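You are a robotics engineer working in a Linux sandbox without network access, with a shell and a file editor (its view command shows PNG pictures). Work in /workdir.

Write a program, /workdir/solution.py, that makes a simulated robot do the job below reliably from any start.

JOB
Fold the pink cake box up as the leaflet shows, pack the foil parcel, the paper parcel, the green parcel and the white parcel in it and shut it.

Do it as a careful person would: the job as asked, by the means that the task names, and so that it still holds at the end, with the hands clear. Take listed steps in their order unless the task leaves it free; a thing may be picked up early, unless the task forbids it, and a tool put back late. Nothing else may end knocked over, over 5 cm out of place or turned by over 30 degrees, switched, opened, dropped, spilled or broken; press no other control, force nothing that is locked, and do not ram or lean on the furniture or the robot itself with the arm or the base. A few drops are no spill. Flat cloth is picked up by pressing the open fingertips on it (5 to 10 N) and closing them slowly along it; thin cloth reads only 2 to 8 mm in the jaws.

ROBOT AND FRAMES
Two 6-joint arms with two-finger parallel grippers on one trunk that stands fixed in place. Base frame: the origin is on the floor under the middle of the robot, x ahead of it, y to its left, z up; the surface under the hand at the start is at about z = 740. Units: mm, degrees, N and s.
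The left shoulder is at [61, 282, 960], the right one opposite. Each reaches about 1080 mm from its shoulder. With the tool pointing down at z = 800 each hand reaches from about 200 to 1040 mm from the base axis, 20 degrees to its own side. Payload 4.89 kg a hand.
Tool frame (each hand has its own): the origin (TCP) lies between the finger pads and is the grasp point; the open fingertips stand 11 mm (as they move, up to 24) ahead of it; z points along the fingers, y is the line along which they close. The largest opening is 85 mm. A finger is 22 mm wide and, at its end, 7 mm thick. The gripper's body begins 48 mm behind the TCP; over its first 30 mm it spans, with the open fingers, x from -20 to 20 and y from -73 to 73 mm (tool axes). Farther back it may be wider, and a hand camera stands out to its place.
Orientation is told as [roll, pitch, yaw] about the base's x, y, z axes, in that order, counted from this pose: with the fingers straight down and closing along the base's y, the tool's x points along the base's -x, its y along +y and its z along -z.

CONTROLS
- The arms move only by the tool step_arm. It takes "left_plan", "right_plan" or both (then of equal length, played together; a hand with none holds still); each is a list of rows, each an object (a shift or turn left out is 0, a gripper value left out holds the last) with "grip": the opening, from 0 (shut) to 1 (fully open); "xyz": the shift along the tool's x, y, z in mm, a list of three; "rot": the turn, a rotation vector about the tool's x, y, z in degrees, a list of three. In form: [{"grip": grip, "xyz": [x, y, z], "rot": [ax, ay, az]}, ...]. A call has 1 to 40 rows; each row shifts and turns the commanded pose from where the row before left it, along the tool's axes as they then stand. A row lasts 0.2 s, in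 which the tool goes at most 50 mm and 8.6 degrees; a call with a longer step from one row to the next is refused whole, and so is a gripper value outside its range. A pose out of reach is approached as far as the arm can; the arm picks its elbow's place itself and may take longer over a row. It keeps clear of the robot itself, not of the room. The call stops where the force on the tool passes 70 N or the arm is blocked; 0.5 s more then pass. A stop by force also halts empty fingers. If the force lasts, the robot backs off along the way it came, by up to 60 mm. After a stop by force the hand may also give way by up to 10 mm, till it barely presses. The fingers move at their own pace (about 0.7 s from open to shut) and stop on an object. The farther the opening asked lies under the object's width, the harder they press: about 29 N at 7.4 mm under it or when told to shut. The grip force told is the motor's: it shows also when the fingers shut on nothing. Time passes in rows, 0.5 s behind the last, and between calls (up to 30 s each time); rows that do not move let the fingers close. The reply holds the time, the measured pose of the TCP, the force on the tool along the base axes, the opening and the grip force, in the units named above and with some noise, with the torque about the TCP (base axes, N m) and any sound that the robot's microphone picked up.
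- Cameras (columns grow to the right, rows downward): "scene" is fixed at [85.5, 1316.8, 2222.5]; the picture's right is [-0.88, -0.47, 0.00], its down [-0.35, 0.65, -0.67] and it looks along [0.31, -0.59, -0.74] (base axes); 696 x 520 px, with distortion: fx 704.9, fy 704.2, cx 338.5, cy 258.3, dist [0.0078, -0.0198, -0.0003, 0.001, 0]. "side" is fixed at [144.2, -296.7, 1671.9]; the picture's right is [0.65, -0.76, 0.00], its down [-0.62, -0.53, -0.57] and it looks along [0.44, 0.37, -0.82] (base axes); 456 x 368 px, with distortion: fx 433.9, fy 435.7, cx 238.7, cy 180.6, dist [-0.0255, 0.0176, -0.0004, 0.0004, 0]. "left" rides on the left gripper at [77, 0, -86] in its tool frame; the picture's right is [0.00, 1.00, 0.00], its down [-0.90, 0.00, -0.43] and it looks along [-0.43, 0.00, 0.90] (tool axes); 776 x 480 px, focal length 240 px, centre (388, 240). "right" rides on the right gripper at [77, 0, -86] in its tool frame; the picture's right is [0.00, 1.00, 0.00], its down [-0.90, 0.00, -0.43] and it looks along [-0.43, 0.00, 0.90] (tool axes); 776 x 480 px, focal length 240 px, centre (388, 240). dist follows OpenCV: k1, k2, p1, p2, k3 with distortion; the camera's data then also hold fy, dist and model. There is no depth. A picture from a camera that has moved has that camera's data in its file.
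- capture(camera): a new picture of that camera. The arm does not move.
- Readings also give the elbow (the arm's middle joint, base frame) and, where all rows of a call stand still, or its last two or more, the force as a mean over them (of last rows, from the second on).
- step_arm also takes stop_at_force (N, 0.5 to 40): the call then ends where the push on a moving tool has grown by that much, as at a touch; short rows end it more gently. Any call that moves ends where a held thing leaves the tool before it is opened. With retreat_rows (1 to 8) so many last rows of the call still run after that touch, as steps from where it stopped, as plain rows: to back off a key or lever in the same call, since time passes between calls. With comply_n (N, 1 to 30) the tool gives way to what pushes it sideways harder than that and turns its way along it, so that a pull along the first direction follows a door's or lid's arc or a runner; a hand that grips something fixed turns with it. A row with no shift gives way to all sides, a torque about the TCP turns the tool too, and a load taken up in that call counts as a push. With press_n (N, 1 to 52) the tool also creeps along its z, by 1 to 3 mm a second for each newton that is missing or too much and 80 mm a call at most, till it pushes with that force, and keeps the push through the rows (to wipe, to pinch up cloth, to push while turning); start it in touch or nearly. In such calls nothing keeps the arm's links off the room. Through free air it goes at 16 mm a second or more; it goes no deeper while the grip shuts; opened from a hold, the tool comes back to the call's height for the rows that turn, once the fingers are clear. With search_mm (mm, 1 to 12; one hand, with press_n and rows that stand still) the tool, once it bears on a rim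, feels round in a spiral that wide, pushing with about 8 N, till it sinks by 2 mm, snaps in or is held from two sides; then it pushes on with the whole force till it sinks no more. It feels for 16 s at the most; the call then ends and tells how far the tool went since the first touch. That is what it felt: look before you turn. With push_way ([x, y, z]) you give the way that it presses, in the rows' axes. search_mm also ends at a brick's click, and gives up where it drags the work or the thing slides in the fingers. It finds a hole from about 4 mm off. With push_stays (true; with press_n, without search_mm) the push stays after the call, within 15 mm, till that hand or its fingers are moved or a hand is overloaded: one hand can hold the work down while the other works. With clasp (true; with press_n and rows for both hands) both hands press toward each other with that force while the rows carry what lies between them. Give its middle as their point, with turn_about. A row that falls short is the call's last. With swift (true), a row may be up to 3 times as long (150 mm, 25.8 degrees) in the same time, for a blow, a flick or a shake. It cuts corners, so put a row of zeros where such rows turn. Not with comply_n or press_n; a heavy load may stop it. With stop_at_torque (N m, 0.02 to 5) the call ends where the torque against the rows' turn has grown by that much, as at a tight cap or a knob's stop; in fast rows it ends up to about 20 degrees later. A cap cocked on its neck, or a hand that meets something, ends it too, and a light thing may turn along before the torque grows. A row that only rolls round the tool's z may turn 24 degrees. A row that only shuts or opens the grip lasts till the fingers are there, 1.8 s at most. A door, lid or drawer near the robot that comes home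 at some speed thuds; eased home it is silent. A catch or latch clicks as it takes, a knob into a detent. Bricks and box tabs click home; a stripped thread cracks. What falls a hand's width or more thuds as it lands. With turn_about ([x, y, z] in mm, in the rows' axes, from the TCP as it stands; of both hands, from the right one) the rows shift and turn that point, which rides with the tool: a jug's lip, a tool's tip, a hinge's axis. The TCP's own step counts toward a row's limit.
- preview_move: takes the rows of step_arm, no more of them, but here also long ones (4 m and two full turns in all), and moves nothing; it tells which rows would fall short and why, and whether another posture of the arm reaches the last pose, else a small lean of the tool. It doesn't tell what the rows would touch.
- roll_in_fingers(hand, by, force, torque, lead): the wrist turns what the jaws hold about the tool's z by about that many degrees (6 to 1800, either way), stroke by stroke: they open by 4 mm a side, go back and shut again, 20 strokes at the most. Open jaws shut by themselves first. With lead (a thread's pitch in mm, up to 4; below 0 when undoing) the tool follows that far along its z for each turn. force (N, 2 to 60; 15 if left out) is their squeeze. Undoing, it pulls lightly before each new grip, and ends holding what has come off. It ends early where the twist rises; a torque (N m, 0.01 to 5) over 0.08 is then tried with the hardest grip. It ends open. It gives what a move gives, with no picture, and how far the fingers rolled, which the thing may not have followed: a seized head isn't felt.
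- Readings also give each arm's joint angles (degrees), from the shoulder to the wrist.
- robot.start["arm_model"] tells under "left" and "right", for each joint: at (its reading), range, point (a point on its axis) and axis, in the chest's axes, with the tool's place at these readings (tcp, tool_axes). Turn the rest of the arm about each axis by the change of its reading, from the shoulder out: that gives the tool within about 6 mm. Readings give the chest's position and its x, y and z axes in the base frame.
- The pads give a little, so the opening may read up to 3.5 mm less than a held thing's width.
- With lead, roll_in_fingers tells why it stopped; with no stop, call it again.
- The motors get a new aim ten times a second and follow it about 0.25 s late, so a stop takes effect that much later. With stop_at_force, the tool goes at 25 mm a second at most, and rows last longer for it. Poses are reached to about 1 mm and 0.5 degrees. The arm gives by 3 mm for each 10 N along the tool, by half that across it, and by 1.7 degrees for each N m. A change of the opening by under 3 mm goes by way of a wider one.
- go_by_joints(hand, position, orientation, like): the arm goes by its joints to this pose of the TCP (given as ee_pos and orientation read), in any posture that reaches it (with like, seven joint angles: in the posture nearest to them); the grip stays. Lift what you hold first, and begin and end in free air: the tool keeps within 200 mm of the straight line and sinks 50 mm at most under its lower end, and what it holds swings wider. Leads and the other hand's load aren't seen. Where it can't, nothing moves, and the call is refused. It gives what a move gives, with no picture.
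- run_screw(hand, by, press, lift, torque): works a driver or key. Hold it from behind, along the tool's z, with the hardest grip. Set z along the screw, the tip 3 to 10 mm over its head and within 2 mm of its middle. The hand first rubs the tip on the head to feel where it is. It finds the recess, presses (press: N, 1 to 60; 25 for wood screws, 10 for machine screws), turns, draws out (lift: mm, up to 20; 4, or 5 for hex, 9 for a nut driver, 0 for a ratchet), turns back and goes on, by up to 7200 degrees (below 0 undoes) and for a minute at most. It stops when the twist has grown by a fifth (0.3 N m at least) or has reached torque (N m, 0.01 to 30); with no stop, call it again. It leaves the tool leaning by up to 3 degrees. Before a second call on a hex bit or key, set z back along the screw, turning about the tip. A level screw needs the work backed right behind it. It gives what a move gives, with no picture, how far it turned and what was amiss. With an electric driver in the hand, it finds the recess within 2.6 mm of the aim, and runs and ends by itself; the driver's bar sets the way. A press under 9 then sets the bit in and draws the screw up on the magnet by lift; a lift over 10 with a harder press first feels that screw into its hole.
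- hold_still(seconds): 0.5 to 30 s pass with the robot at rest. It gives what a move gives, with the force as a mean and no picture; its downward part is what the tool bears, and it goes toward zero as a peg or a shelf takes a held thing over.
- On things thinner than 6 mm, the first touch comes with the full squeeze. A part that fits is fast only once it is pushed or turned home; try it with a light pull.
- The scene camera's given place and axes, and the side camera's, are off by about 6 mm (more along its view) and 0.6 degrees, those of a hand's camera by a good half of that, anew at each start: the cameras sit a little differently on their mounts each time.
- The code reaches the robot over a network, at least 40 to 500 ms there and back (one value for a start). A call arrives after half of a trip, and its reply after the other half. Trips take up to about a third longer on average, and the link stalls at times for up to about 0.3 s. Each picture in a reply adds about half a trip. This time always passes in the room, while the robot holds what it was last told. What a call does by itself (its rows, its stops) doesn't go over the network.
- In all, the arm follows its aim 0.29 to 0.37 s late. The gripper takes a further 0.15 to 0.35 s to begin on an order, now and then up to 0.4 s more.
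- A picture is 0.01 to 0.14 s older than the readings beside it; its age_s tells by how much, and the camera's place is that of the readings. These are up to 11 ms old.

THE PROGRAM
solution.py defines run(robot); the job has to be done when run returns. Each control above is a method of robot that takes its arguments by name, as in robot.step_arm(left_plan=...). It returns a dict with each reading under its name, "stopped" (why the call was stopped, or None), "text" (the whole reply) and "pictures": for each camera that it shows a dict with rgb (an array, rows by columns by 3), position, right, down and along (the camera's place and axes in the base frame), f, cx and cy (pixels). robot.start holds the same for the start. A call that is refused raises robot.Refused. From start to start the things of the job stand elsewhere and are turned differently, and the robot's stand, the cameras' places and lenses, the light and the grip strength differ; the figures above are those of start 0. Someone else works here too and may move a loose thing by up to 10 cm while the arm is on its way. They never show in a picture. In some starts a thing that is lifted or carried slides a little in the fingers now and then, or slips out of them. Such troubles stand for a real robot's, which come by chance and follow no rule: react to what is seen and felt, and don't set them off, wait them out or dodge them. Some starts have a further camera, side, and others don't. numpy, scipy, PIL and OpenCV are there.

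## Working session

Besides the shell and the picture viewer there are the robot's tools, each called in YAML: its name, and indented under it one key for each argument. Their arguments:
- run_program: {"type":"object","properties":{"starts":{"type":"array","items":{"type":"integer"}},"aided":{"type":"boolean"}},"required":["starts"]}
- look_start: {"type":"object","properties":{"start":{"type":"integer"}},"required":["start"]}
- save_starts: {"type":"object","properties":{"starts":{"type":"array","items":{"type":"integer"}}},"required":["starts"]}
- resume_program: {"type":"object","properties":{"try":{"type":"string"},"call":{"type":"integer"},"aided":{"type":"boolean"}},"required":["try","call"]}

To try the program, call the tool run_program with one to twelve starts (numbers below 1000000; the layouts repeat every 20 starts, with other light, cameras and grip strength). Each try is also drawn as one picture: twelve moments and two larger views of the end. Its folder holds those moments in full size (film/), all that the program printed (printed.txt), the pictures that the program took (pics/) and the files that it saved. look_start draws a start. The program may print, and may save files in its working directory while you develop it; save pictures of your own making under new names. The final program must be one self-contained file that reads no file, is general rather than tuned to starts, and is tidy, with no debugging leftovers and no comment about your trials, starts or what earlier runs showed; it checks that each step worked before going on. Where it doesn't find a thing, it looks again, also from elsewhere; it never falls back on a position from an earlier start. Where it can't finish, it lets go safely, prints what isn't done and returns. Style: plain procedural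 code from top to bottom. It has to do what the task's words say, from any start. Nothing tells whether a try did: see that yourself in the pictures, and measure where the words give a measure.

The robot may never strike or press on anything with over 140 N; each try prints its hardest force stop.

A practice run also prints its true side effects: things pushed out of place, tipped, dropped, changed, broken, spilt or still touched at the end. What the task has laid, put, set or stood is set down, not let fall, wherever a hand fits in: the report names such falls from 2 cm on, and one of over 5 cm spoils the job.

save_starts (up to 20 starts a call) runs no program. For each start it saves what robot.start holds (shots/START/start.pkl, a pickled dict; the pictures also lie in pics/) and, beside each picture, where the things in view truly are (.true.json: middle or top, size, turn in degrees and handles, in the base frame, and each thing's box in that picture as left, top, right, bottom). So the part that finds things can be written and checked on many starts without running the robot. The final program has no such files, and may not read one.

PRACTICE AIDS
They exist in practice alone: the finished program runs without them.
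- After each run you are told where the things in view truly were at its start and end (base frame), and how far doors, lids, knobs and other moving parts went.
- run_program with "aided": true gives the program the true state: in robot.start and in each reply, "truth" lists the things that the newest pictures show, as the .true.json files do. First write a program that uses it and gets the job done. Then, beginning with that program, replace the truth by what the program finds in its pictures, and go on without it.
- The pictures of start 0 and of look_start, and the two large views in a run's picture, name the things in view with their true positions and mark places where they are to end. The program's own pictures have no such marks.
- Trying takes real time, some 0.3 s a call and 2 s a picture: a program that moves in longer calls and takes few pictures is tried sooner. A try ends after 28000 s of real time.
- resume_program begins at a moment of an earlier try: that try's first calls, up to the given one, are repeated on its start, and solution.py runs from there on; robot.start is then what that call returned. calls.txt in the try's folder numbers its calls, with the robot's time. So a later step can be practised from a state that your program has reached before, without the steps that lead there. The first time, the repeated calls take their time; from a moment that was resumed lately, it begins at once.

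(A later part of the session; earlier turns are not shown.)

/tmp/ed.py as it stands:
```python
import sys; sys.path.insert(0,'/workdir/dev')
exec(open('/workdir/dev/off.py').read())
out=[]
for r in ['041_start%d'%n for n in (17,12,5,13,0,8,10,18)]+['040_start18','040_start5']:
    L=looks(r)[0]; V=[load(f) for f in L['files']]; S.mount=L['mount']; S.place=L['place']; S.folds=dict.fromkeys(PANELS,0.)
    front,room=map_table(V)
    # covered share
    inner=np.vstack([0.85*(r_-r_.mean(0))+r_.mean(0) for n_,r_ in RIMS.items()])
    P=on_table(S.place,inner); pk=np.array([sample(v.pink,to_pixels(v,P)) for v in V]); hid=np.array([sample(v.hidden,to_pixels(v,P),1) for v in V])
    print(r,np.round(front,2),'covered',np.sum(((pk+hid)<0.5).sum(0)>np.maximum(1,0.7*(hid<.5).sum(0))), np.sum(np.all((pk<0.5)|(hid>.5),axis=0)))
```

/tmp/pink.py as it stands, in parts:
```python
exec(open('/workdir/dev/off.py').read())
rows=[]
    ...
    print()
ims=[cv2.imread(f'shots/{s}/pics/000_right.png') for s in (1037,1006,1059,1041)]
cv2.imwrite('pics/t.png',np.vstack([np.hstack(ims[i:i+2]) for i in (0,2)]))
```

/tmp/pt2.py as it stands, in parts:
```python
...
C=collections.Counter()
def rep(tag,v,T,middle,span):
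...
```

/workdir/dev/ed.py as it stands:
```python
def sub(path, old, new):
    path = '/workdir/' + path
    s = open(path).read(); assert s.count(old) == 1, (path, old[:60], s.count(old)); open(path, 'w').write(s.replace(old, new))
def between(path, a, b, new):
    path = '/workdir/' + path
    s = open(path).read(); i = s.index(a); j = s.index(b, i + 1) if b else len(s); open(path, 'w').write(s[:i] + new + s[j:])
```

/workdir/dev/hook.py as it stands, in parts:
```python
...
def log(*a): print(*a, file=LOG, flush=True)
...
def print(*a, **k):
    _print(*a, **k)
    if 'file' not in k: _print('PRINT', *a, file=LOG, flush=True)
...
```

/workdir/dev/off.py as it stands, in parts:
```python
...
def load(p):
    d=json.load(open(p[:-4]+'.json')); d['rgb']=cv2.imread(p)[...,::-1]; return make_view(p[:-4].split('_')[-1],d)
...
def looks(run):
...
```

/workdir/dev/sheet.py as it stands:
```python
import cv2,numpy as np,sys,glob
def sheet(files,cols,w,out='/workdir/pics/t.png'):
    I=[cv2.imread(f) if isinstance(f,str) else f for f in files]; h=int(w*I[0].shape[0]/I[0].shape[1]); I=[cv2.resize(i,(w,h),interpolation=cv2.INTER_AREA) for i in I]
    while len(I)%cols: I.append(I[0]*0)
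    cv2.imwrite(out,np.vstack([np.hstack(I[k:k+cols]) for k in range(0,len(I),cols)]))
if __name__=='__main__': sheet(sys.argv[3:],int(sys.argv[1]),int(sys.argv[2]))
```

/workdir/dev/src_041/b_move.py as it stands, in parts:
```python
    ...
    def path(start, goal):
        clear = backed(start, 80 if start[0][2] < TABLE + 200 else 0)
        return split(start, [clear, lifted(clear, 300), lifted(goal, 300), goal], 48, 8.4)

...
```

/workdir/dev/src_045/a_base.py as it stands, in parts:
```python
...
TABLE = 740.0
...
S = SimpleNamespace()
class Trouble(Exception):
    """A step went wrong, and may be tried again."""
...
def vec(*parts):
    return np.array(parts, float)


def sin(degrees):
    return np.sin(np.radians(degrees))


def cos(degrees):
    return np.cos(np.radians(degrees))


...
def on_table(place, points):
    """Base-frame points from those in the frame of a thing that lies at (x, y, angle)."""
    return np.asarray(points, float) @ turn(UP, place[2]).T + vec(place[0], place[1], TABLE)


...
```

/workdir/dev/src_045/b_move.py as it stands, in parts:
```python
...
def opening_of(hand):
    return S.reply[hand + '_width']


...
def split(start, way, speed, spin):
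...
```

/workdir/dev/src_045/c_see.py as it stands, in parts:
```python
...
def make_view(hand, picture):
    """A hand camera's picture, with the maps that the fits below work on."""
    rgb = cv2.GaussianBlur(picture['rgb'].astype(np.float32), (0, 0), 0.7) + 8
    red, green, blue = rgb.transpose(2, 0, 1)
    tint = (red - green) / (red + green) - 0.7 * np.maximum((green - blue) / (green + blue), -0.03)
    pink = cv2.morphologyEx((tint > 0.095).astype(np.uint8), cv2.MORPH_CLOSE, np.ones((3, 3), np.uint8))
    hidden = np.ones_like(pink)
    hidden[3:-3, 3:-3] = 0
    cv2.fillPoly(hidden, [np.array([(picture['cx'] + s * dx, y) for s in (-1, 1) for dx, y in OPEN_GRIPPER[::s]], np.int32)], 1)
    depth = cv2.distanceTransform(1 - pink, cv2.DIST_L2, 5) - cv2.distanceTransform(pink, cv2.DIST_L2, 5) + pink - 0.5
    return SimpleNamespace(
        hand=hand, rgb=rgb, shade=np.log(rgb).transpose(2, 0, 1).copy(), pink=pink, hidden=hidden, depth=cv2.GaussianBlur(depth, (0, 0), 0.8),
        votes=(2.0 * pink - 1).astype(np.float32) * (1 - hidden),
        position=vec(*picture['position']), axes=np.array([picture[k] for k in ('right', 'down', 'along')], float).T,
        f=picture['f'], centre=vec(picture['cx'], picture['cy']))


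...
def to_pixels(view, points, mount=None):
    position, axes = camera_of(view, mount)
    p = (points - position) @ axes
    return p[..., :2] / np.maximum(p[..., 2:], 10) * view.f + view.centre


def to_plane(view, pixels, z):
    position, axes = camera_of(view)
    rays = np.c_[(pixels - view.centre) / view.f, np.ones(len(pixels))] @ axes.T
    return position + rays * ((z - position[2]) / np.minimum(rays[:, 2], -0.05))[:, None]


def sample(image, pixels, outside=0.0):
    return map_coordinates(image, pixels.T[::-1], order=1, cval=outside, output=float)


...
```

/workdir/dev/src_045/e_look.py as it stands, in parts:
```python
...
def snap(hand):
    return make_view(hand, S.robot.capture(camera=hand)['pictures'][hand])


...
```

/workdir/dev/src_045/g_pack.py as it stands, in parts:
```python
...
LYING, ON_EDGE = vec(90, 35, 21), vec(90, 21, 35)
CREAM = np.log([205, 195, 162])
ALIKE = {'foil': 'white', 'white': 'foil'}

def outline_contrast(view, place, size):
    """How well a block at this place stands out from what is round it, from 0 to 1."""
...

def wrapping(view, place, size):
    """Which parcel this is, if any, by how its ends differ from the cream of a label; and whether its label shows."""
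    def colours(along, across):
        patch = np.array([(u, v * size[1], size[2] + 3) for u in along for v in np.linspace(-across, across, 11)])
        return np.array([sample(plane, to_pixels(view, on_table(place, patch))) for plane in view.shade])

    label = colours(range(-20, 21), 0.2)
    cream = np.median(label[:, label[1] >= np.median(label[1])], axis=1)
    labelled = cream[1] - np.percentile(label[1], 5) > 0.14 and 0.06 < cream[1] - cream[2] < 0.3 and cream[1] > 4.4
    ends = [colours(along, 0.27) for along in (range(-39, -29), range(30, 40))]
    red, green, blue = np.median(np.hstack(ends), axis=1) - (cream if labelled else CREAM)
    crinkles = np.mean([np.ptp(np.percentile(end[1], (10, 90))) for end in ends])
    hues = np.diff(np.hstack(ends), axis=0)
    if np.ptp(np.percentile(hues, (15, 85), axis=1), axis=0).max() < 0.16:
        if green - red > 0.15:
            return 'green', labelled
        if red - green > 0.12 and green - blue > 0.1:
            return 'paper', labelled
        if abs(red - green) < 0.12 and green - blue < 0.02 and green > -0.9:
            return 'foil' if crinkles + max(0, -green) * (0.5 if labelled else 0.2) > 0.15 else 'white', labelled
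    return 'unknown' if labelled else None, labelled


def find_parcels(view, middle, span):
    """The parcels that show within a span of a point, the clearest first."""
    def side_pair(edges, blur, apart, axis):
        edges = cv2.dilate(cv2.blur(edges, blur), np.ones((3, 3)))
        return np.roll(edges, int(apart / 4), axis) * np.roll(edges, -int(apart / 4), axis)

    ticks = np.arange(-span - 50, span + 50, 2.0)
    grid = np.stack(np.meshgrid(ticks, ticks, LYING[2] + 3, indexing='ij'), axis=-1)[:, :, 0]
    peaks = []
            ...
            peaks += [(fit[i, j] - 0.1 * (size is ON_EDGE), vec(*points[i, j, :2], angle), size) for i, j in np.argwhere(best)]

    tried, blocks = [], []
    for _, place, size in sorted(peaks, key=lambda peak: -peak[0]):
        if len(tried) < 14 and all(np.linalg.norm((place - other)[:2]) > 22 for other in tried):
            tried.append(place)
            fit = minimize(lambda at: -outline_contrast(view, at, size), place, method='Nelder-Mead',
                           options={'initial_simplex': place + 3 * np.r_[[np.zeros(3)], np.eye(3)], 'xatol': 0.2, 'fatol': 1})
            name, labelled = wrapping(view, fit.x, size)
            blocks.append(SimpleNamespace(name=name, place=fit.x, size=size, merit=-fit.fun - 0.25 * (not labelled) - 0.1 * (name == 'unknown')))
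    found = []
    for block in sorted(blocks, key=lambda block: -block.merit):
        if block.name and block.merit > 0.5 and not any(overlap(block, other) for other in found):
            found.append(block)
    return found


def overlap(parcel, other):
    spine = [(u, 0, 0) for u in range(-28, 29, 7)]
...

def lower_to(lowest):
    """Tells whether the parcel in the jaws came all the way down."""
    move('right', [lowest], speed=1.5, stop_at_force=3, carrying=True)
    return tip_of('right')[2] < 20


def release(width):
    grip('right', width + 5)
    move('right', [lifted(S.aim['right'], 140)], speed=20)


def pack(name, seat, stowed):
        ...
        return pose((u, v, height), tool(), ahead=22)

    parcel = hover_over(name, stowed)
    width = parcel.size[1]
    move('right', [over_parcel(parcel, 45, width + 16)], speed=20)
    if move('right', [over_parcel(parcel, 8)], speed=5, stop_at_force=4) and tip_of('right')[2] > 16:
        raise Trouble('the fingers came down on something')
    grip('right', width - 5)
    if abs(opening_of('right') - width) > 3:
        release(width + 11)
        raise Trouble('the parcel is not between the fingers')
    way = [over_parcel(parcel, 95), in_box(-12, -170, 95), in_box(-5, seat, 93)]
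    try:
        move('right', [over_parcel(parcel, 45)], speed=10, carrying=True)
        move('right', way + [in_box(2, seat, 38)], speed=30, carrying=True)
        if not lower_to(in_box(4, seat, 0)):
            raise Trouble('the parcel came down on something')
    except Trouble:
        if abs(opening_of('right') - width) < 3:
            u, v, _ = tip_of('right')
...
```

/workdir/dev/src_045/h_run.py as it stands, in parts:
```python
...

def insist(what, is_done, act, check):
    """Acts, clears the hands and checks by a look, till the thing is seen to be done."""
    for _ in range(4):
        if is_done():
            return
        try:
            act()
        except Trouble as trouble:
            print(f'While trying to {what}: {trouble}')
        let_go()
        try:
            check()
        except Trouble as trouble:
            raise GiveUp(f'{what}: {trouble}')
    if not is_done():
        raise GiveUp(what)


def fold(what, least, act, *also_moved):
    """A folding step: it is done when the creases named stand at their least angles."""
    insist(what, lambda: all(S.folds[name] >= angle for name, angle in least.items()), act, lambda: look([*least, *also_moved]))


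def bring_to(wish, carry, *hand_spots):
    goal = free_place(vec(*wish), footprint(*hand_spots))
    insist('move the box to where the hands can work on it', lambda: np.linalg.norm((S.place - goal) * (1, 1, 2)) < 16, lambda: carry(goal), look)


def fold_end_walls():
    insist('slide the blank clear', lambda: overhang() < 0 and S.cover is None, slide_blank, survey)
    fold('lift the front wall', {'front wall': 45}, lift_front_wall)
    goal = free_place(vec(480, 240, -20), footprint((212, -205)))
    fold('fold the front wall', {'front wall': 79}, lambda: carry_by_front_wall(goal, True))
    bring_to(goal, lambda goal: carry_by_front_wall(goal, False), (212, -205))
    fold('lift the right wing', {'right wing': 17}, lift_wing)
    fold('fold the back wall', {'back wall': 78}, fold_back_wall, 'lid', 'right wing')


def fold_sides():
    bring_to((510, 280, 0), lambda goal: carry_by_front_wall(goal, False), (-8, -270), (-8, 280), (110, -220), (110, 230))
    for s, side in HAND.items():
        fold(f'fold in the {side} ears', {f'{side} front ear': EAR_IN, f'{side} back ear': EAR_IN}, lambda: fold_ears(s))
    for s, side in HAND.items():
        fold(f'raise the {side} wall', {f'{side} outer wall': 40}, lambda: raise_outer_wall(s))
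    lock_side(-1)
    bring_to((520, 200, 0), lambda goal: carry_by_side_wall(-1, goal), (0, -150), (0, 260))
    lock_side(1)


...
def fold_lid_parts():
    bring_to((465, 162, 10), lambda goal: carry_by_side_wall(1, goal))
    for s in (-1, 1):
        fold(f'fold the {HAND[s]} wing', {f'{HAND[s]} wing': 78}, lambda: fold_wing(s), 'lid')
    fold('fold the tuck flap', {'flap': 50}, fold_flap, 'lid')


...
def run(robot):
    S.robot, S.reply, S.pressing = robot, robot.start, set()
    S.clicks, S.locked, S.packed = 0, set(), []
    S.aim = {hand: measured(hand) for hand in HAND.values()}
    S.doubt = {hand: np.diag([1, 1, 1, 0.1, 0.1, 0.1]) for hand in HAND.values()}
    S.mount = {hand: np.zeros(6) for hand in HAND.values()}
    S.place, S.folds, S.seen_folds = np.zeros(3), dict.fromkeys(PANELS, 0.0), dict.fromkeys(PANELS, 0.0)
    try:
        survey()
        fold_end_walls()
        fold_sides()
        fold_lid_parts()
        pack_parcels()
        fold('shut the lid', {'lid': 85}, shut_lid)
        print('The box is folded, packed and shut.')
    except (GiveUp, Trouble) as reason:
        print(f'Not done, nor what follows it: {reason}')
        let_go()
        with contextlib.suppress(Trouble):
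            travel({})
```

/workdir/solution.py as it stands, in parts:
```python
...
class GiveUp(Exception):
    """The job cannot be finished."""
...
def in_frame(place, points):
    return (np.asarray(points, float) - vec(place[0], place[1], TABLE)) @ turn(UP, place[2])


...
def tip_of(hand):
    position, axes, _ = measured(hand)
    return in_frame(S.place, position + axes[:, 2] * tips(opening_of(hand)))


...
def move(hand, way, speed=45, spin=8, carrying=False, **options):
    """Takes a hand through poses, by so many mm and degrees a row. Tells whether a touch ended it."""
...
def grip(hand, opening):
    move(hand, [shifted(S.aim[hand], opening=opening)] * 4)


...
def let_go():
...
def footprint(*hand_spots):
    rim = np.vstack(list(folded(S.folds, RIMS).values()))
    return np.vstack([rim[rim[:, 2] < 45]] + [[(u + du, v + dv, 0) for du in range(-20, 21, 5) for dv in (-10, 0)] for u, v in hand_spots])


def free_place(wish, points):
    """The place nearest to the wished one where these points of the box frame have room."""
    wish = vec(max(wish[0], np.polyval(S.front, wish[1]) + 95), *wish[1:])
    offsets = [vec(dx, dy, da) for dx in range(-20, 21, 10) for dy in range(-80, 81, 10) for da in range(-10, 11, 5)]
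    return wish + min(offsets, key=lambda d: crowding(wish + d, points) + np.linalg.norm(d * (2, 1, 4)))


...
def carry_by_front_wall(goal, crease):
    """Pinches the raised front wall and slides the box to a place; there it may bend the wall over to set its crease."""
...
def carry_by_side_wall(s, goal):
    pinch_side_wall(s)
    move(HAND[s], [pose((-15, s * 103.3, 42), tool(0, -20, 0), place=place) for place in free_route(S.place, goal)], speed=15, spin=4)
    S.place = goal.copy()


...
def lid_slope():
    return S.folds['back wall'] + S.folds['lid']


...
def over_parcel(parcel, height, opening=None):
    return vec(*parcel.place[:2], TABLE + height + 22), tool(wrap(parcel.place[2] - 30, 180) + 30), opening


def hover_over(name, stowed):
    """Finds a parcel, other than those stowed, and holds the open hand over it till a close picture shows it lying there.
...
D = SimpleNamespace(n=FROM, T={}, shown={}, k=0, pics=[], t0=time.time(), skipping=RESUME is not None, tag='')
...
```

View /workdir/pics/t.png

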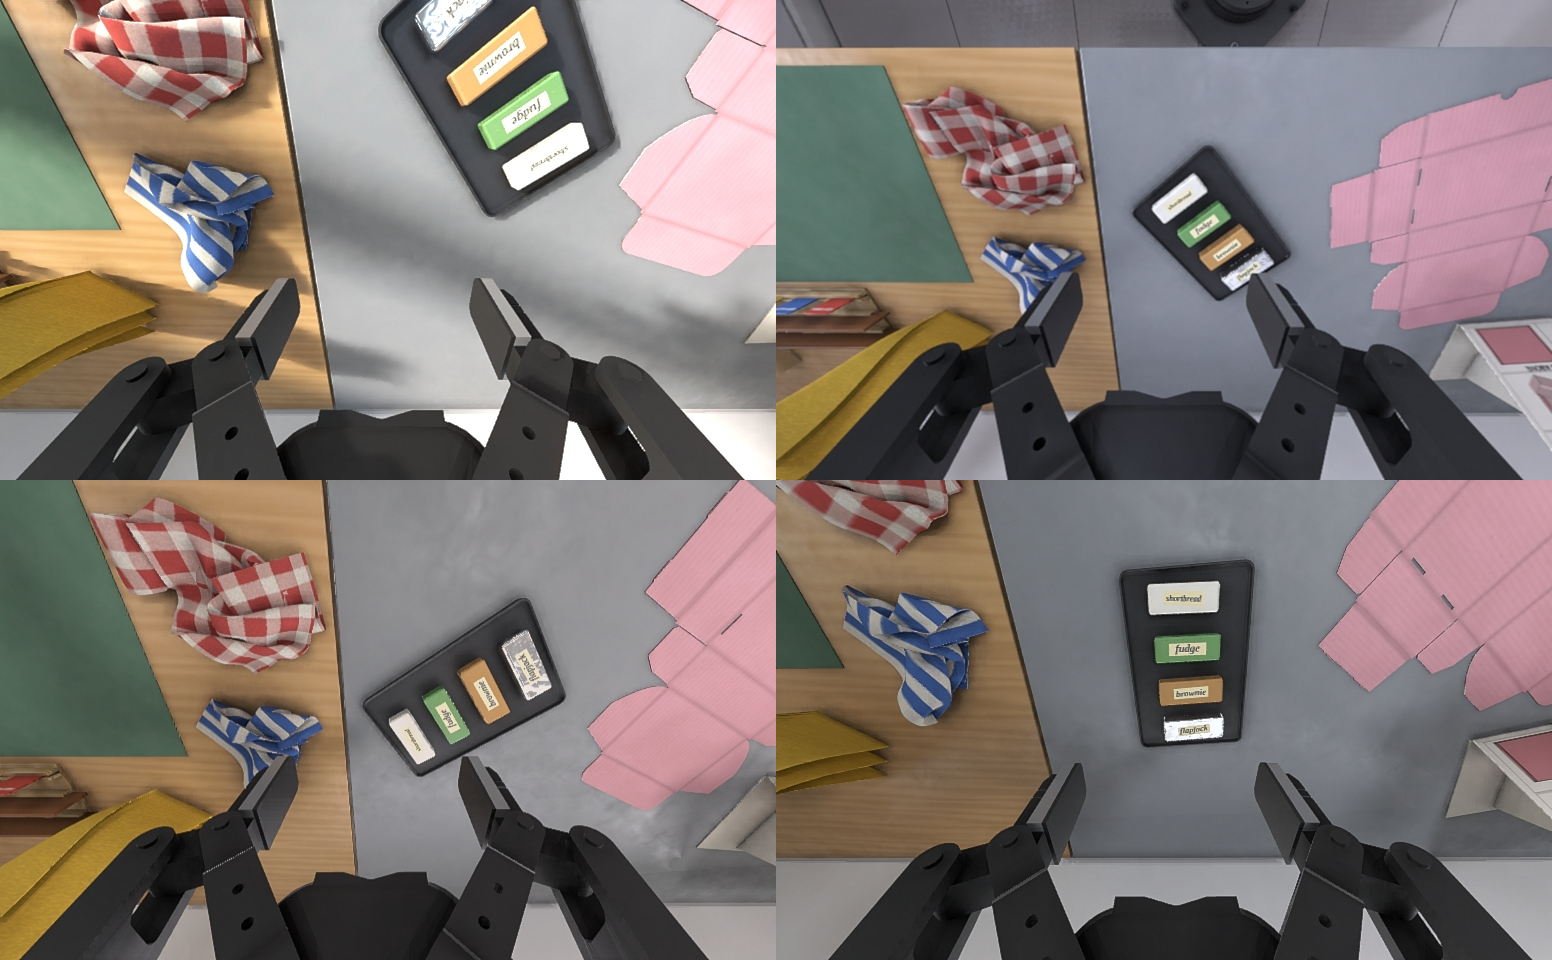

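```bash
cd /workdir; cp -r src dev/src_045b; cat > /tmp/e1.py <<'E'
import sys; sys.path.insert(0,'/workdir/dev')
from ed import *
sub('src/c_see.py', "    pink = cv2.morphologyEx((tint > 0.095).astype(np.uint8), cv2.MORPH_CLOSE, np.ones((3, 3), np.uint8))\n",
"    # In glare the red channel clips, and the card looks paler.\n    least = np.interp(red, [245, 262], [0.095, 0.04])\n    pink = cv2.morphologyEx((tint > least).astype(np.uint8), cv2.MORPH_CLOSE, np.ones((3, 3), np.uint8))\n")
sub('src/g_pack.py', "CREAM = np.log([205, 195, 162])\n", "")
between('src/g_pack.py', "def wrapping(", "def find_parcels", '''def wrapping(view, place, size):
    """Which parcel this is, if any, by how its ends differ from the cream of a label; and that cream, if its own label shows."""
    def colours(along, across):
        patch = np.array([(u, v * size[1], size[2] + 3) for u in along for v in np.linspace(-across, across, 11)])
        return np.array([sample(plane, to_pixels(view, on_table(place, patch))) for plane in view.shade])

    label = colours(range(-20, 21), 0.2)
    cream = np.median(label[:, label[1] >= np.median(label[1])], axis=1)
    labelled = cream[1] - np.percentile(label[1], 5) > 0.12 and -0.06 < cream[1] - cream[2] < 0.34 and abs(cream[0] - cream[1]) < 0.17 and cream[1] > 4.4
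    ends = [colours(along, 0.27) for along in (range(-39, -29), range(30, 40))]
    red, green, blue = np.median(np.hstack(ends), axis=1) - (cream if labelled else S.cream)
    crinkles = np.mean([np.ptp(np.percentile(end[1], (10, 90))) for end in ends])
    hues = np.diff(np.hstack(ends), axis=0)
    name = 'unknown' if labelled else None
    if np.ptp(np.percentile(hues, (15, 85), axis=1), axis=0).max() < 0.16:
        if green - red > 0.12 and green - blue > 0.05:
            name = 'green'
        elif red - green > 0.1 and green - blue > 0.1:
            name = 'paper'
        elif abs(red - green) < 0.12 and green - blue < 0.02 and green > -0.9:
            name = 'foil' if crinkles + max(0, -green) * (0.5 if labelled else 0.2) > 0.15 else 'white'
    return name, cream if labelled else None


''')
sub('src/g_pack.py', """            name, labelled = wrapping(view, fit.x, size)
            blocks.append(SimpleNamespace(name=name, place=fit.x, size=size, merit=-fit.fun - 0.25 * (not labelled) - 0.1 * (name == 'unknown')))
""", """            name, cream = wrapping(view, fit.x, size)
            merit = -fit.fun - 0.25 * (cream is None) - 0.1 * (name == 'unknown')
            blocks.append(SimpleNamespace(name=name, place=fit.x, size=size, merit=merit, cream=cream))
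""")
sub('src/g_pack.py', """            found.append(block)
    return found
""", """            found.append(block)
    if found and found[0].merit > 0.9:
        S.cream = found[0].cream
    return found
""")
sub('src/g_pack.py', '''def lower_to(lowest):''', '''def off_centre(parcel):
    """How far along its length the parcel lies from the middle of the jaws that have shut on it."""
    view, along = snap('right'), vec(cos(parcel.place[2]), sin(parcel.place[2]), 0)
    return max(range(-46, 47, 2), key=lambda shift: outline_contrast(view, parcel.place + along * shift, parcel.size))


def lower_to(lowest):''')
sub('src/g_pack.py', """    if abs(opening_of('right') - width) > 3:
        release(width + 11)
        raise Trouble('the parcel is not between the fingers')
""", """    if abs(opening_of('right') - width) > 3 or abs(off_centre(parcel)) > 8:
        release(width + 11)
        raise Trouble('the parcel is not squarely between the fingers')
""")
sub('src/h_run.py', "    S.clicks, S.locked, S.packed = 0, set(), []\n", "    S.clicks, S.locked, S.packed, S.cream = 0, set(), [], np.log([205, 195, 162])\n")
E
python3 /tmp/e1.py; echo "S.cream=np.log([205,195,162])" >> dev/off.py
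python3 /tmp/pink.py | head -3
cat > /tmp/pt3.py <<'E'
import sys
exec(open('/tmp/pt2.py').read().split('for r in sys.argv')[0])
from multiprocessing import Pool
def one(r):
    C.clear(); S.cream=np.log([205,195,162])
    if r.startswith('shots'):
        S.mount={'left':np.zeros(6),'right':np.zeros(6)}
        v=load(r+'/pics/000_right.png'); T={t['name']:t for t in json.load(open(r+'/pics/000_right.true.json'))['things']}
        rep(r,v,T,to_plane(v, vec(388, 165)[None], TABLE)[0],272)
    else:
      for l in looks(r):
        S.mount=l['mount']
        if l['name']=='parcels': rep(f"{r}:{l['call']}",load(l['files'][0]),l['T'],*l['args'])
    sys.stdout.flush(); return collections.Counter(C)
with Pool() as p: print(sorted(sum(p.map(one,sys.argv[1:]),collections.Counter()).items()))
E
nproc; time python3 /tmp/pt3.py $(cd runs; ls -d 044_* 045_*) > /tmp/o1.txt; tail -1 /tmp/o1.txt; grep -c FALSE /tmp/o1.txt; grep MISS /tmp/o1.txt | head -20; grep FALSE /tmp/o1.txt | awk '{print $2,$4}' | sort | uniq -c; grep FALSE /tmp/o1.txt | grep -v unknown | head -50
```

```text
160
1037 right 1.000 0.082 0.000 0.002 [263. 225. 232.] [205. 204. 204.]
1021 left 0.996 0.133 0.001 -0.015 [199. 159. 178.] [134. 145. 158.]
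2
[((110, 'foil>unknown'), 4), ((110, 'foil>white'), 2), ((110, 'ok'), 337), ((110, 'white>foil'), 2), ((120, 'foil>unknown'), 1), ((120, 'green>unknown'), 2), ((120, 'ok'), 237), ((120, 'white>foil'), 9), ((120, 'white>unknown'), 1), ((220, 'ok'), 8), ((270, 'foil>unknown'), 1), ((270, 'foil>white'), 5), ((270, 'ok'), 329)]
53
044_start10:373 270 MISS paper
044_start10:387 270 MISS paper
044_start10:419 270 MISS paper
044_start24:433 270 MISS paper
044_start24:447 270 MISS paper
044_start24:461 270 MISS paper
044_start24:475 270 MISS paper
044_start21:393 270 MISS paper
044_start21:425 270 MISS paper
044_start21:445 270 MISS paper
044_start25:380 270 MISS paper
044_start25:412 270 MISS paper
044_start27:375 270 MISS paper
044_start27:407 270 MISS paper
044_start26:372 270 MISS paper
044_start26:404 270 MISS paper
044_start31:397 270 MISS paper
044_start31:429 270 MISS paper
044_start35:409 270 MISS paper
044_start35:443 270 MISS paper
      1 120 foil
      3 120 green
      1 120 unknown
      7 270 foil
     41 270 unknown
044_start25:330 120 FALSE green [ 640. -187.   80.] 0.51 9
044_start27:325 120 FALSE green [ 553. -141.   14.] 0.51 13
044_start31:343 270 FALSE foil [231. 106.  -0.] 0.6 375
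044_start36:373 270 FALSE foil [ 687. -133.   98.] 0.69 21
044_start39:426 270 FALSE foil [ 533. -408.   15.] 0.57 225
045_start40:332 120 FALSE green [ 543. -200.   -1.] 0.54 10
045_start42:334 270 FALSE foil [ 434. -239.  109.] 0.64 30
045_start54:346 270 FALSE foil [ 608. -148.  113.] 0.65 20
045_start57:337 270 FALSE foil [ 429. -307.  104.] 0.51 33
045_start57:341 120 FALSE foil [ 412. -244.  126.] 0.59 36
045_start58:348 270 FALSE foil [ 596. -163.   91.] 0.6 24
real	1m15.602s
user	2m26.245s
sys	0m2.453s
```

```bash
cd /workdir; grep MISS /tmp/o1.txt | awk '{print $2,$4}' | sort | uniq -c; grep MISS /tmp/o1.txt | grep -v paper; python3 /tmp/pt3.py shots/* > /tmp/o2.txt; tail -1 /tmp/o2.txt; grep MISS /tmp/o2.txt; grep FALSE /tmp/o2.txt | grep -v unknown
python3 - <<'E'
exec(open('/workdir/dev/off.py').read())
ims=[]
for r,c in (('044_start10',373),('044_start24',433),('045_start42',334),('045_start54',346)):
    l=[l for l in looks(r) if l['call']==c][0]; ims.append(cv2.imread(l['files'][0])); print(l['T']['paper parcel']['centre'])
cv2.imwrite('pics/t.png',np.vstack([np.hstack(ims[i:i+2]) for i in (0,2)]))
E
```

```text
     42 270 paper
[((272, 'foil>white'), 8), ((272, 'ok'), 284)]
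shots/1008 272 MISS white
shots/1001 272 MISS foil
shots/1008 272 FALSE white [ 584. -147.  157.] 1.0 10
shots/1001 272 FALSE white [ 758. -117.   94.] 0.99 11
shots/1001 272 FALSE foil [ 731. -124.  106.] 0.65 19
shots/14 272 FALSE foil [ 606. -152.  111.] 0.79 22
[486.0, 83.0, 752.0]
[617.0, -24.0, 752.0]
[468.0, -176.0, 754.0]
[570.0, -166.0, 754.0]
```

View /workdir/pics/t.png

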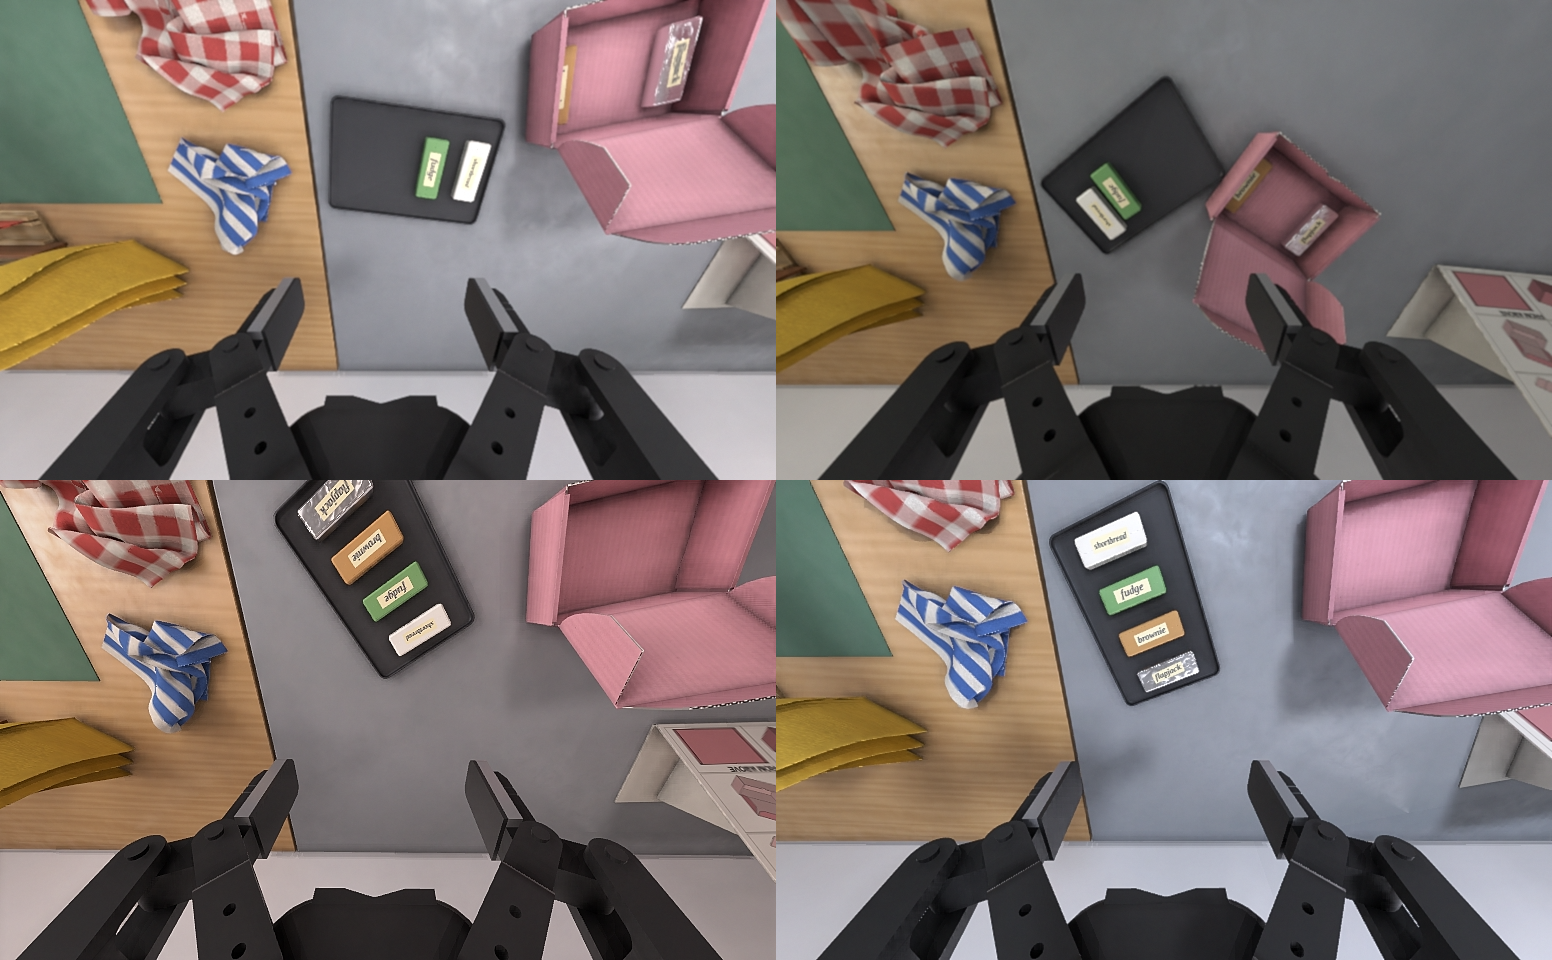

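```bash
cd /workdir; cat > /tmp/e2.py <<'E'
import sys; sys.path.insert(0,'/workdir/dev')
from ed import *
between('src/h_run.py', "def insist(", "def fold(", '''def astray():
    """How far the box is from where the hands work on it. With the lid half over it, it stays where it is."""
    return 0 if S.station is None or lid_slope() > 110 else np.linalg.norm((S.place - S.station) * (1, 1, 2))


def carry_to_station():
    if S.locked:
        carry_by_side_wall(max(S.locked), S.station)
    else:
        carry_by_front_wall(S.station, False)


def insist(what, is_done, act, check):
    """Acts, clears the hands and checks by a look, till the thing is seen to be done. A box that has strayed is first fetched back."""
    for _ in range(6):
        if is_done():
            return
        try:
            if astray() > 45:
                carry_to_station()
            else:
                act()
        except Trouble as trouble:
            print(f'While trying to {what}: {trouble}')
        let_go()
        try:
            check()
        except Trouble as trouble:
            raise GiveUp(f'{what}: {trouble}')
    if not is_done():
        raise GiveUp(what)


''')
between('src/h_run.py', "def bring_to(", "def fold_end_walls", '''def bring_to(wish, *hand_spots):
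    S.station = free_place(vec(*wish), footprint(*hand_spots))
    insist('move the box to where the hands can work on it', lambda: astray() < 16, carry_to_station, look)


''')
sub('src/h_run.py', "bring_to(goal, lambda goal: carry_by_front_wall(goal, False), (212, -205))", "bring_to(goal, (212, -205))")
sub('src/h_run.py', "bring_to((510, 280, 0), lambda goal: carry_by_front_wall(goal, False), ", "bring_to((510, 280, 0), ")
sub('src/h_run.py', "bring_to((520, 200, 0), lambda goal: carry_by_side_wall(-1, goal), ", "bring_to((520, 200, 0), ")
sub('src/h_run.py', "bring_to((465, 162, 10), lambda goal: carry_by_side_wall(1, goal))", "bring_to((465, 162, 10))")
sub('src/h_run.py', "    S.robot, S.reply, S.pressing = robot, robot.start, set()\n", "    S.robot, S.reply, S.pressing, S.station = robot, robot.start, set(), None\n")
E
python3 /tmp/e2.py; ./mk; cat >> solution.py <<'E'

def fold_end_walls():
    S.packed=[]
    for name,off in (('foil',10),('paper',-28),('green',0),('white',36),('foil',0),('white',-12),('foil',-30),('paper',0)):
        try: parcel = hover_over(name, [])
        except Trouble as t: log('NOTFOUND', name); continue
        parcel.place[:2] += off*vec(cos(parcel.place[2]), sin(parcel.place[2]))
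        width = parcel.size[1]
        move('right', [over_parcel(parcel, 45, width + 16)], speed=20)
        if move('right', [over_parcel(parcel, 8)], speed=5, stop_at_force=4) and tip_of('right')[2] > 16:
            log('CAME DOWN'); release(width+11); continue
        grip('right', width - 5)
        got = off_centre(parcel); T = D.pics[-1][2]
        near = min((k for k in T if 'parcel' in k), key=lambda k: np.linalg.norm(in_frame(parcel.place, T[k]['centre'])))
        log('OFF', name, near, 'got', got, 'true', in_frame(parcel.place, T[near]['centre']), opening_of('right'))
        release(width+11)
    raise SystemExit
E
python3 -c "import ast;ast.parse(open('/workdir/solution.py').read())"
```

```text
(no output)
```

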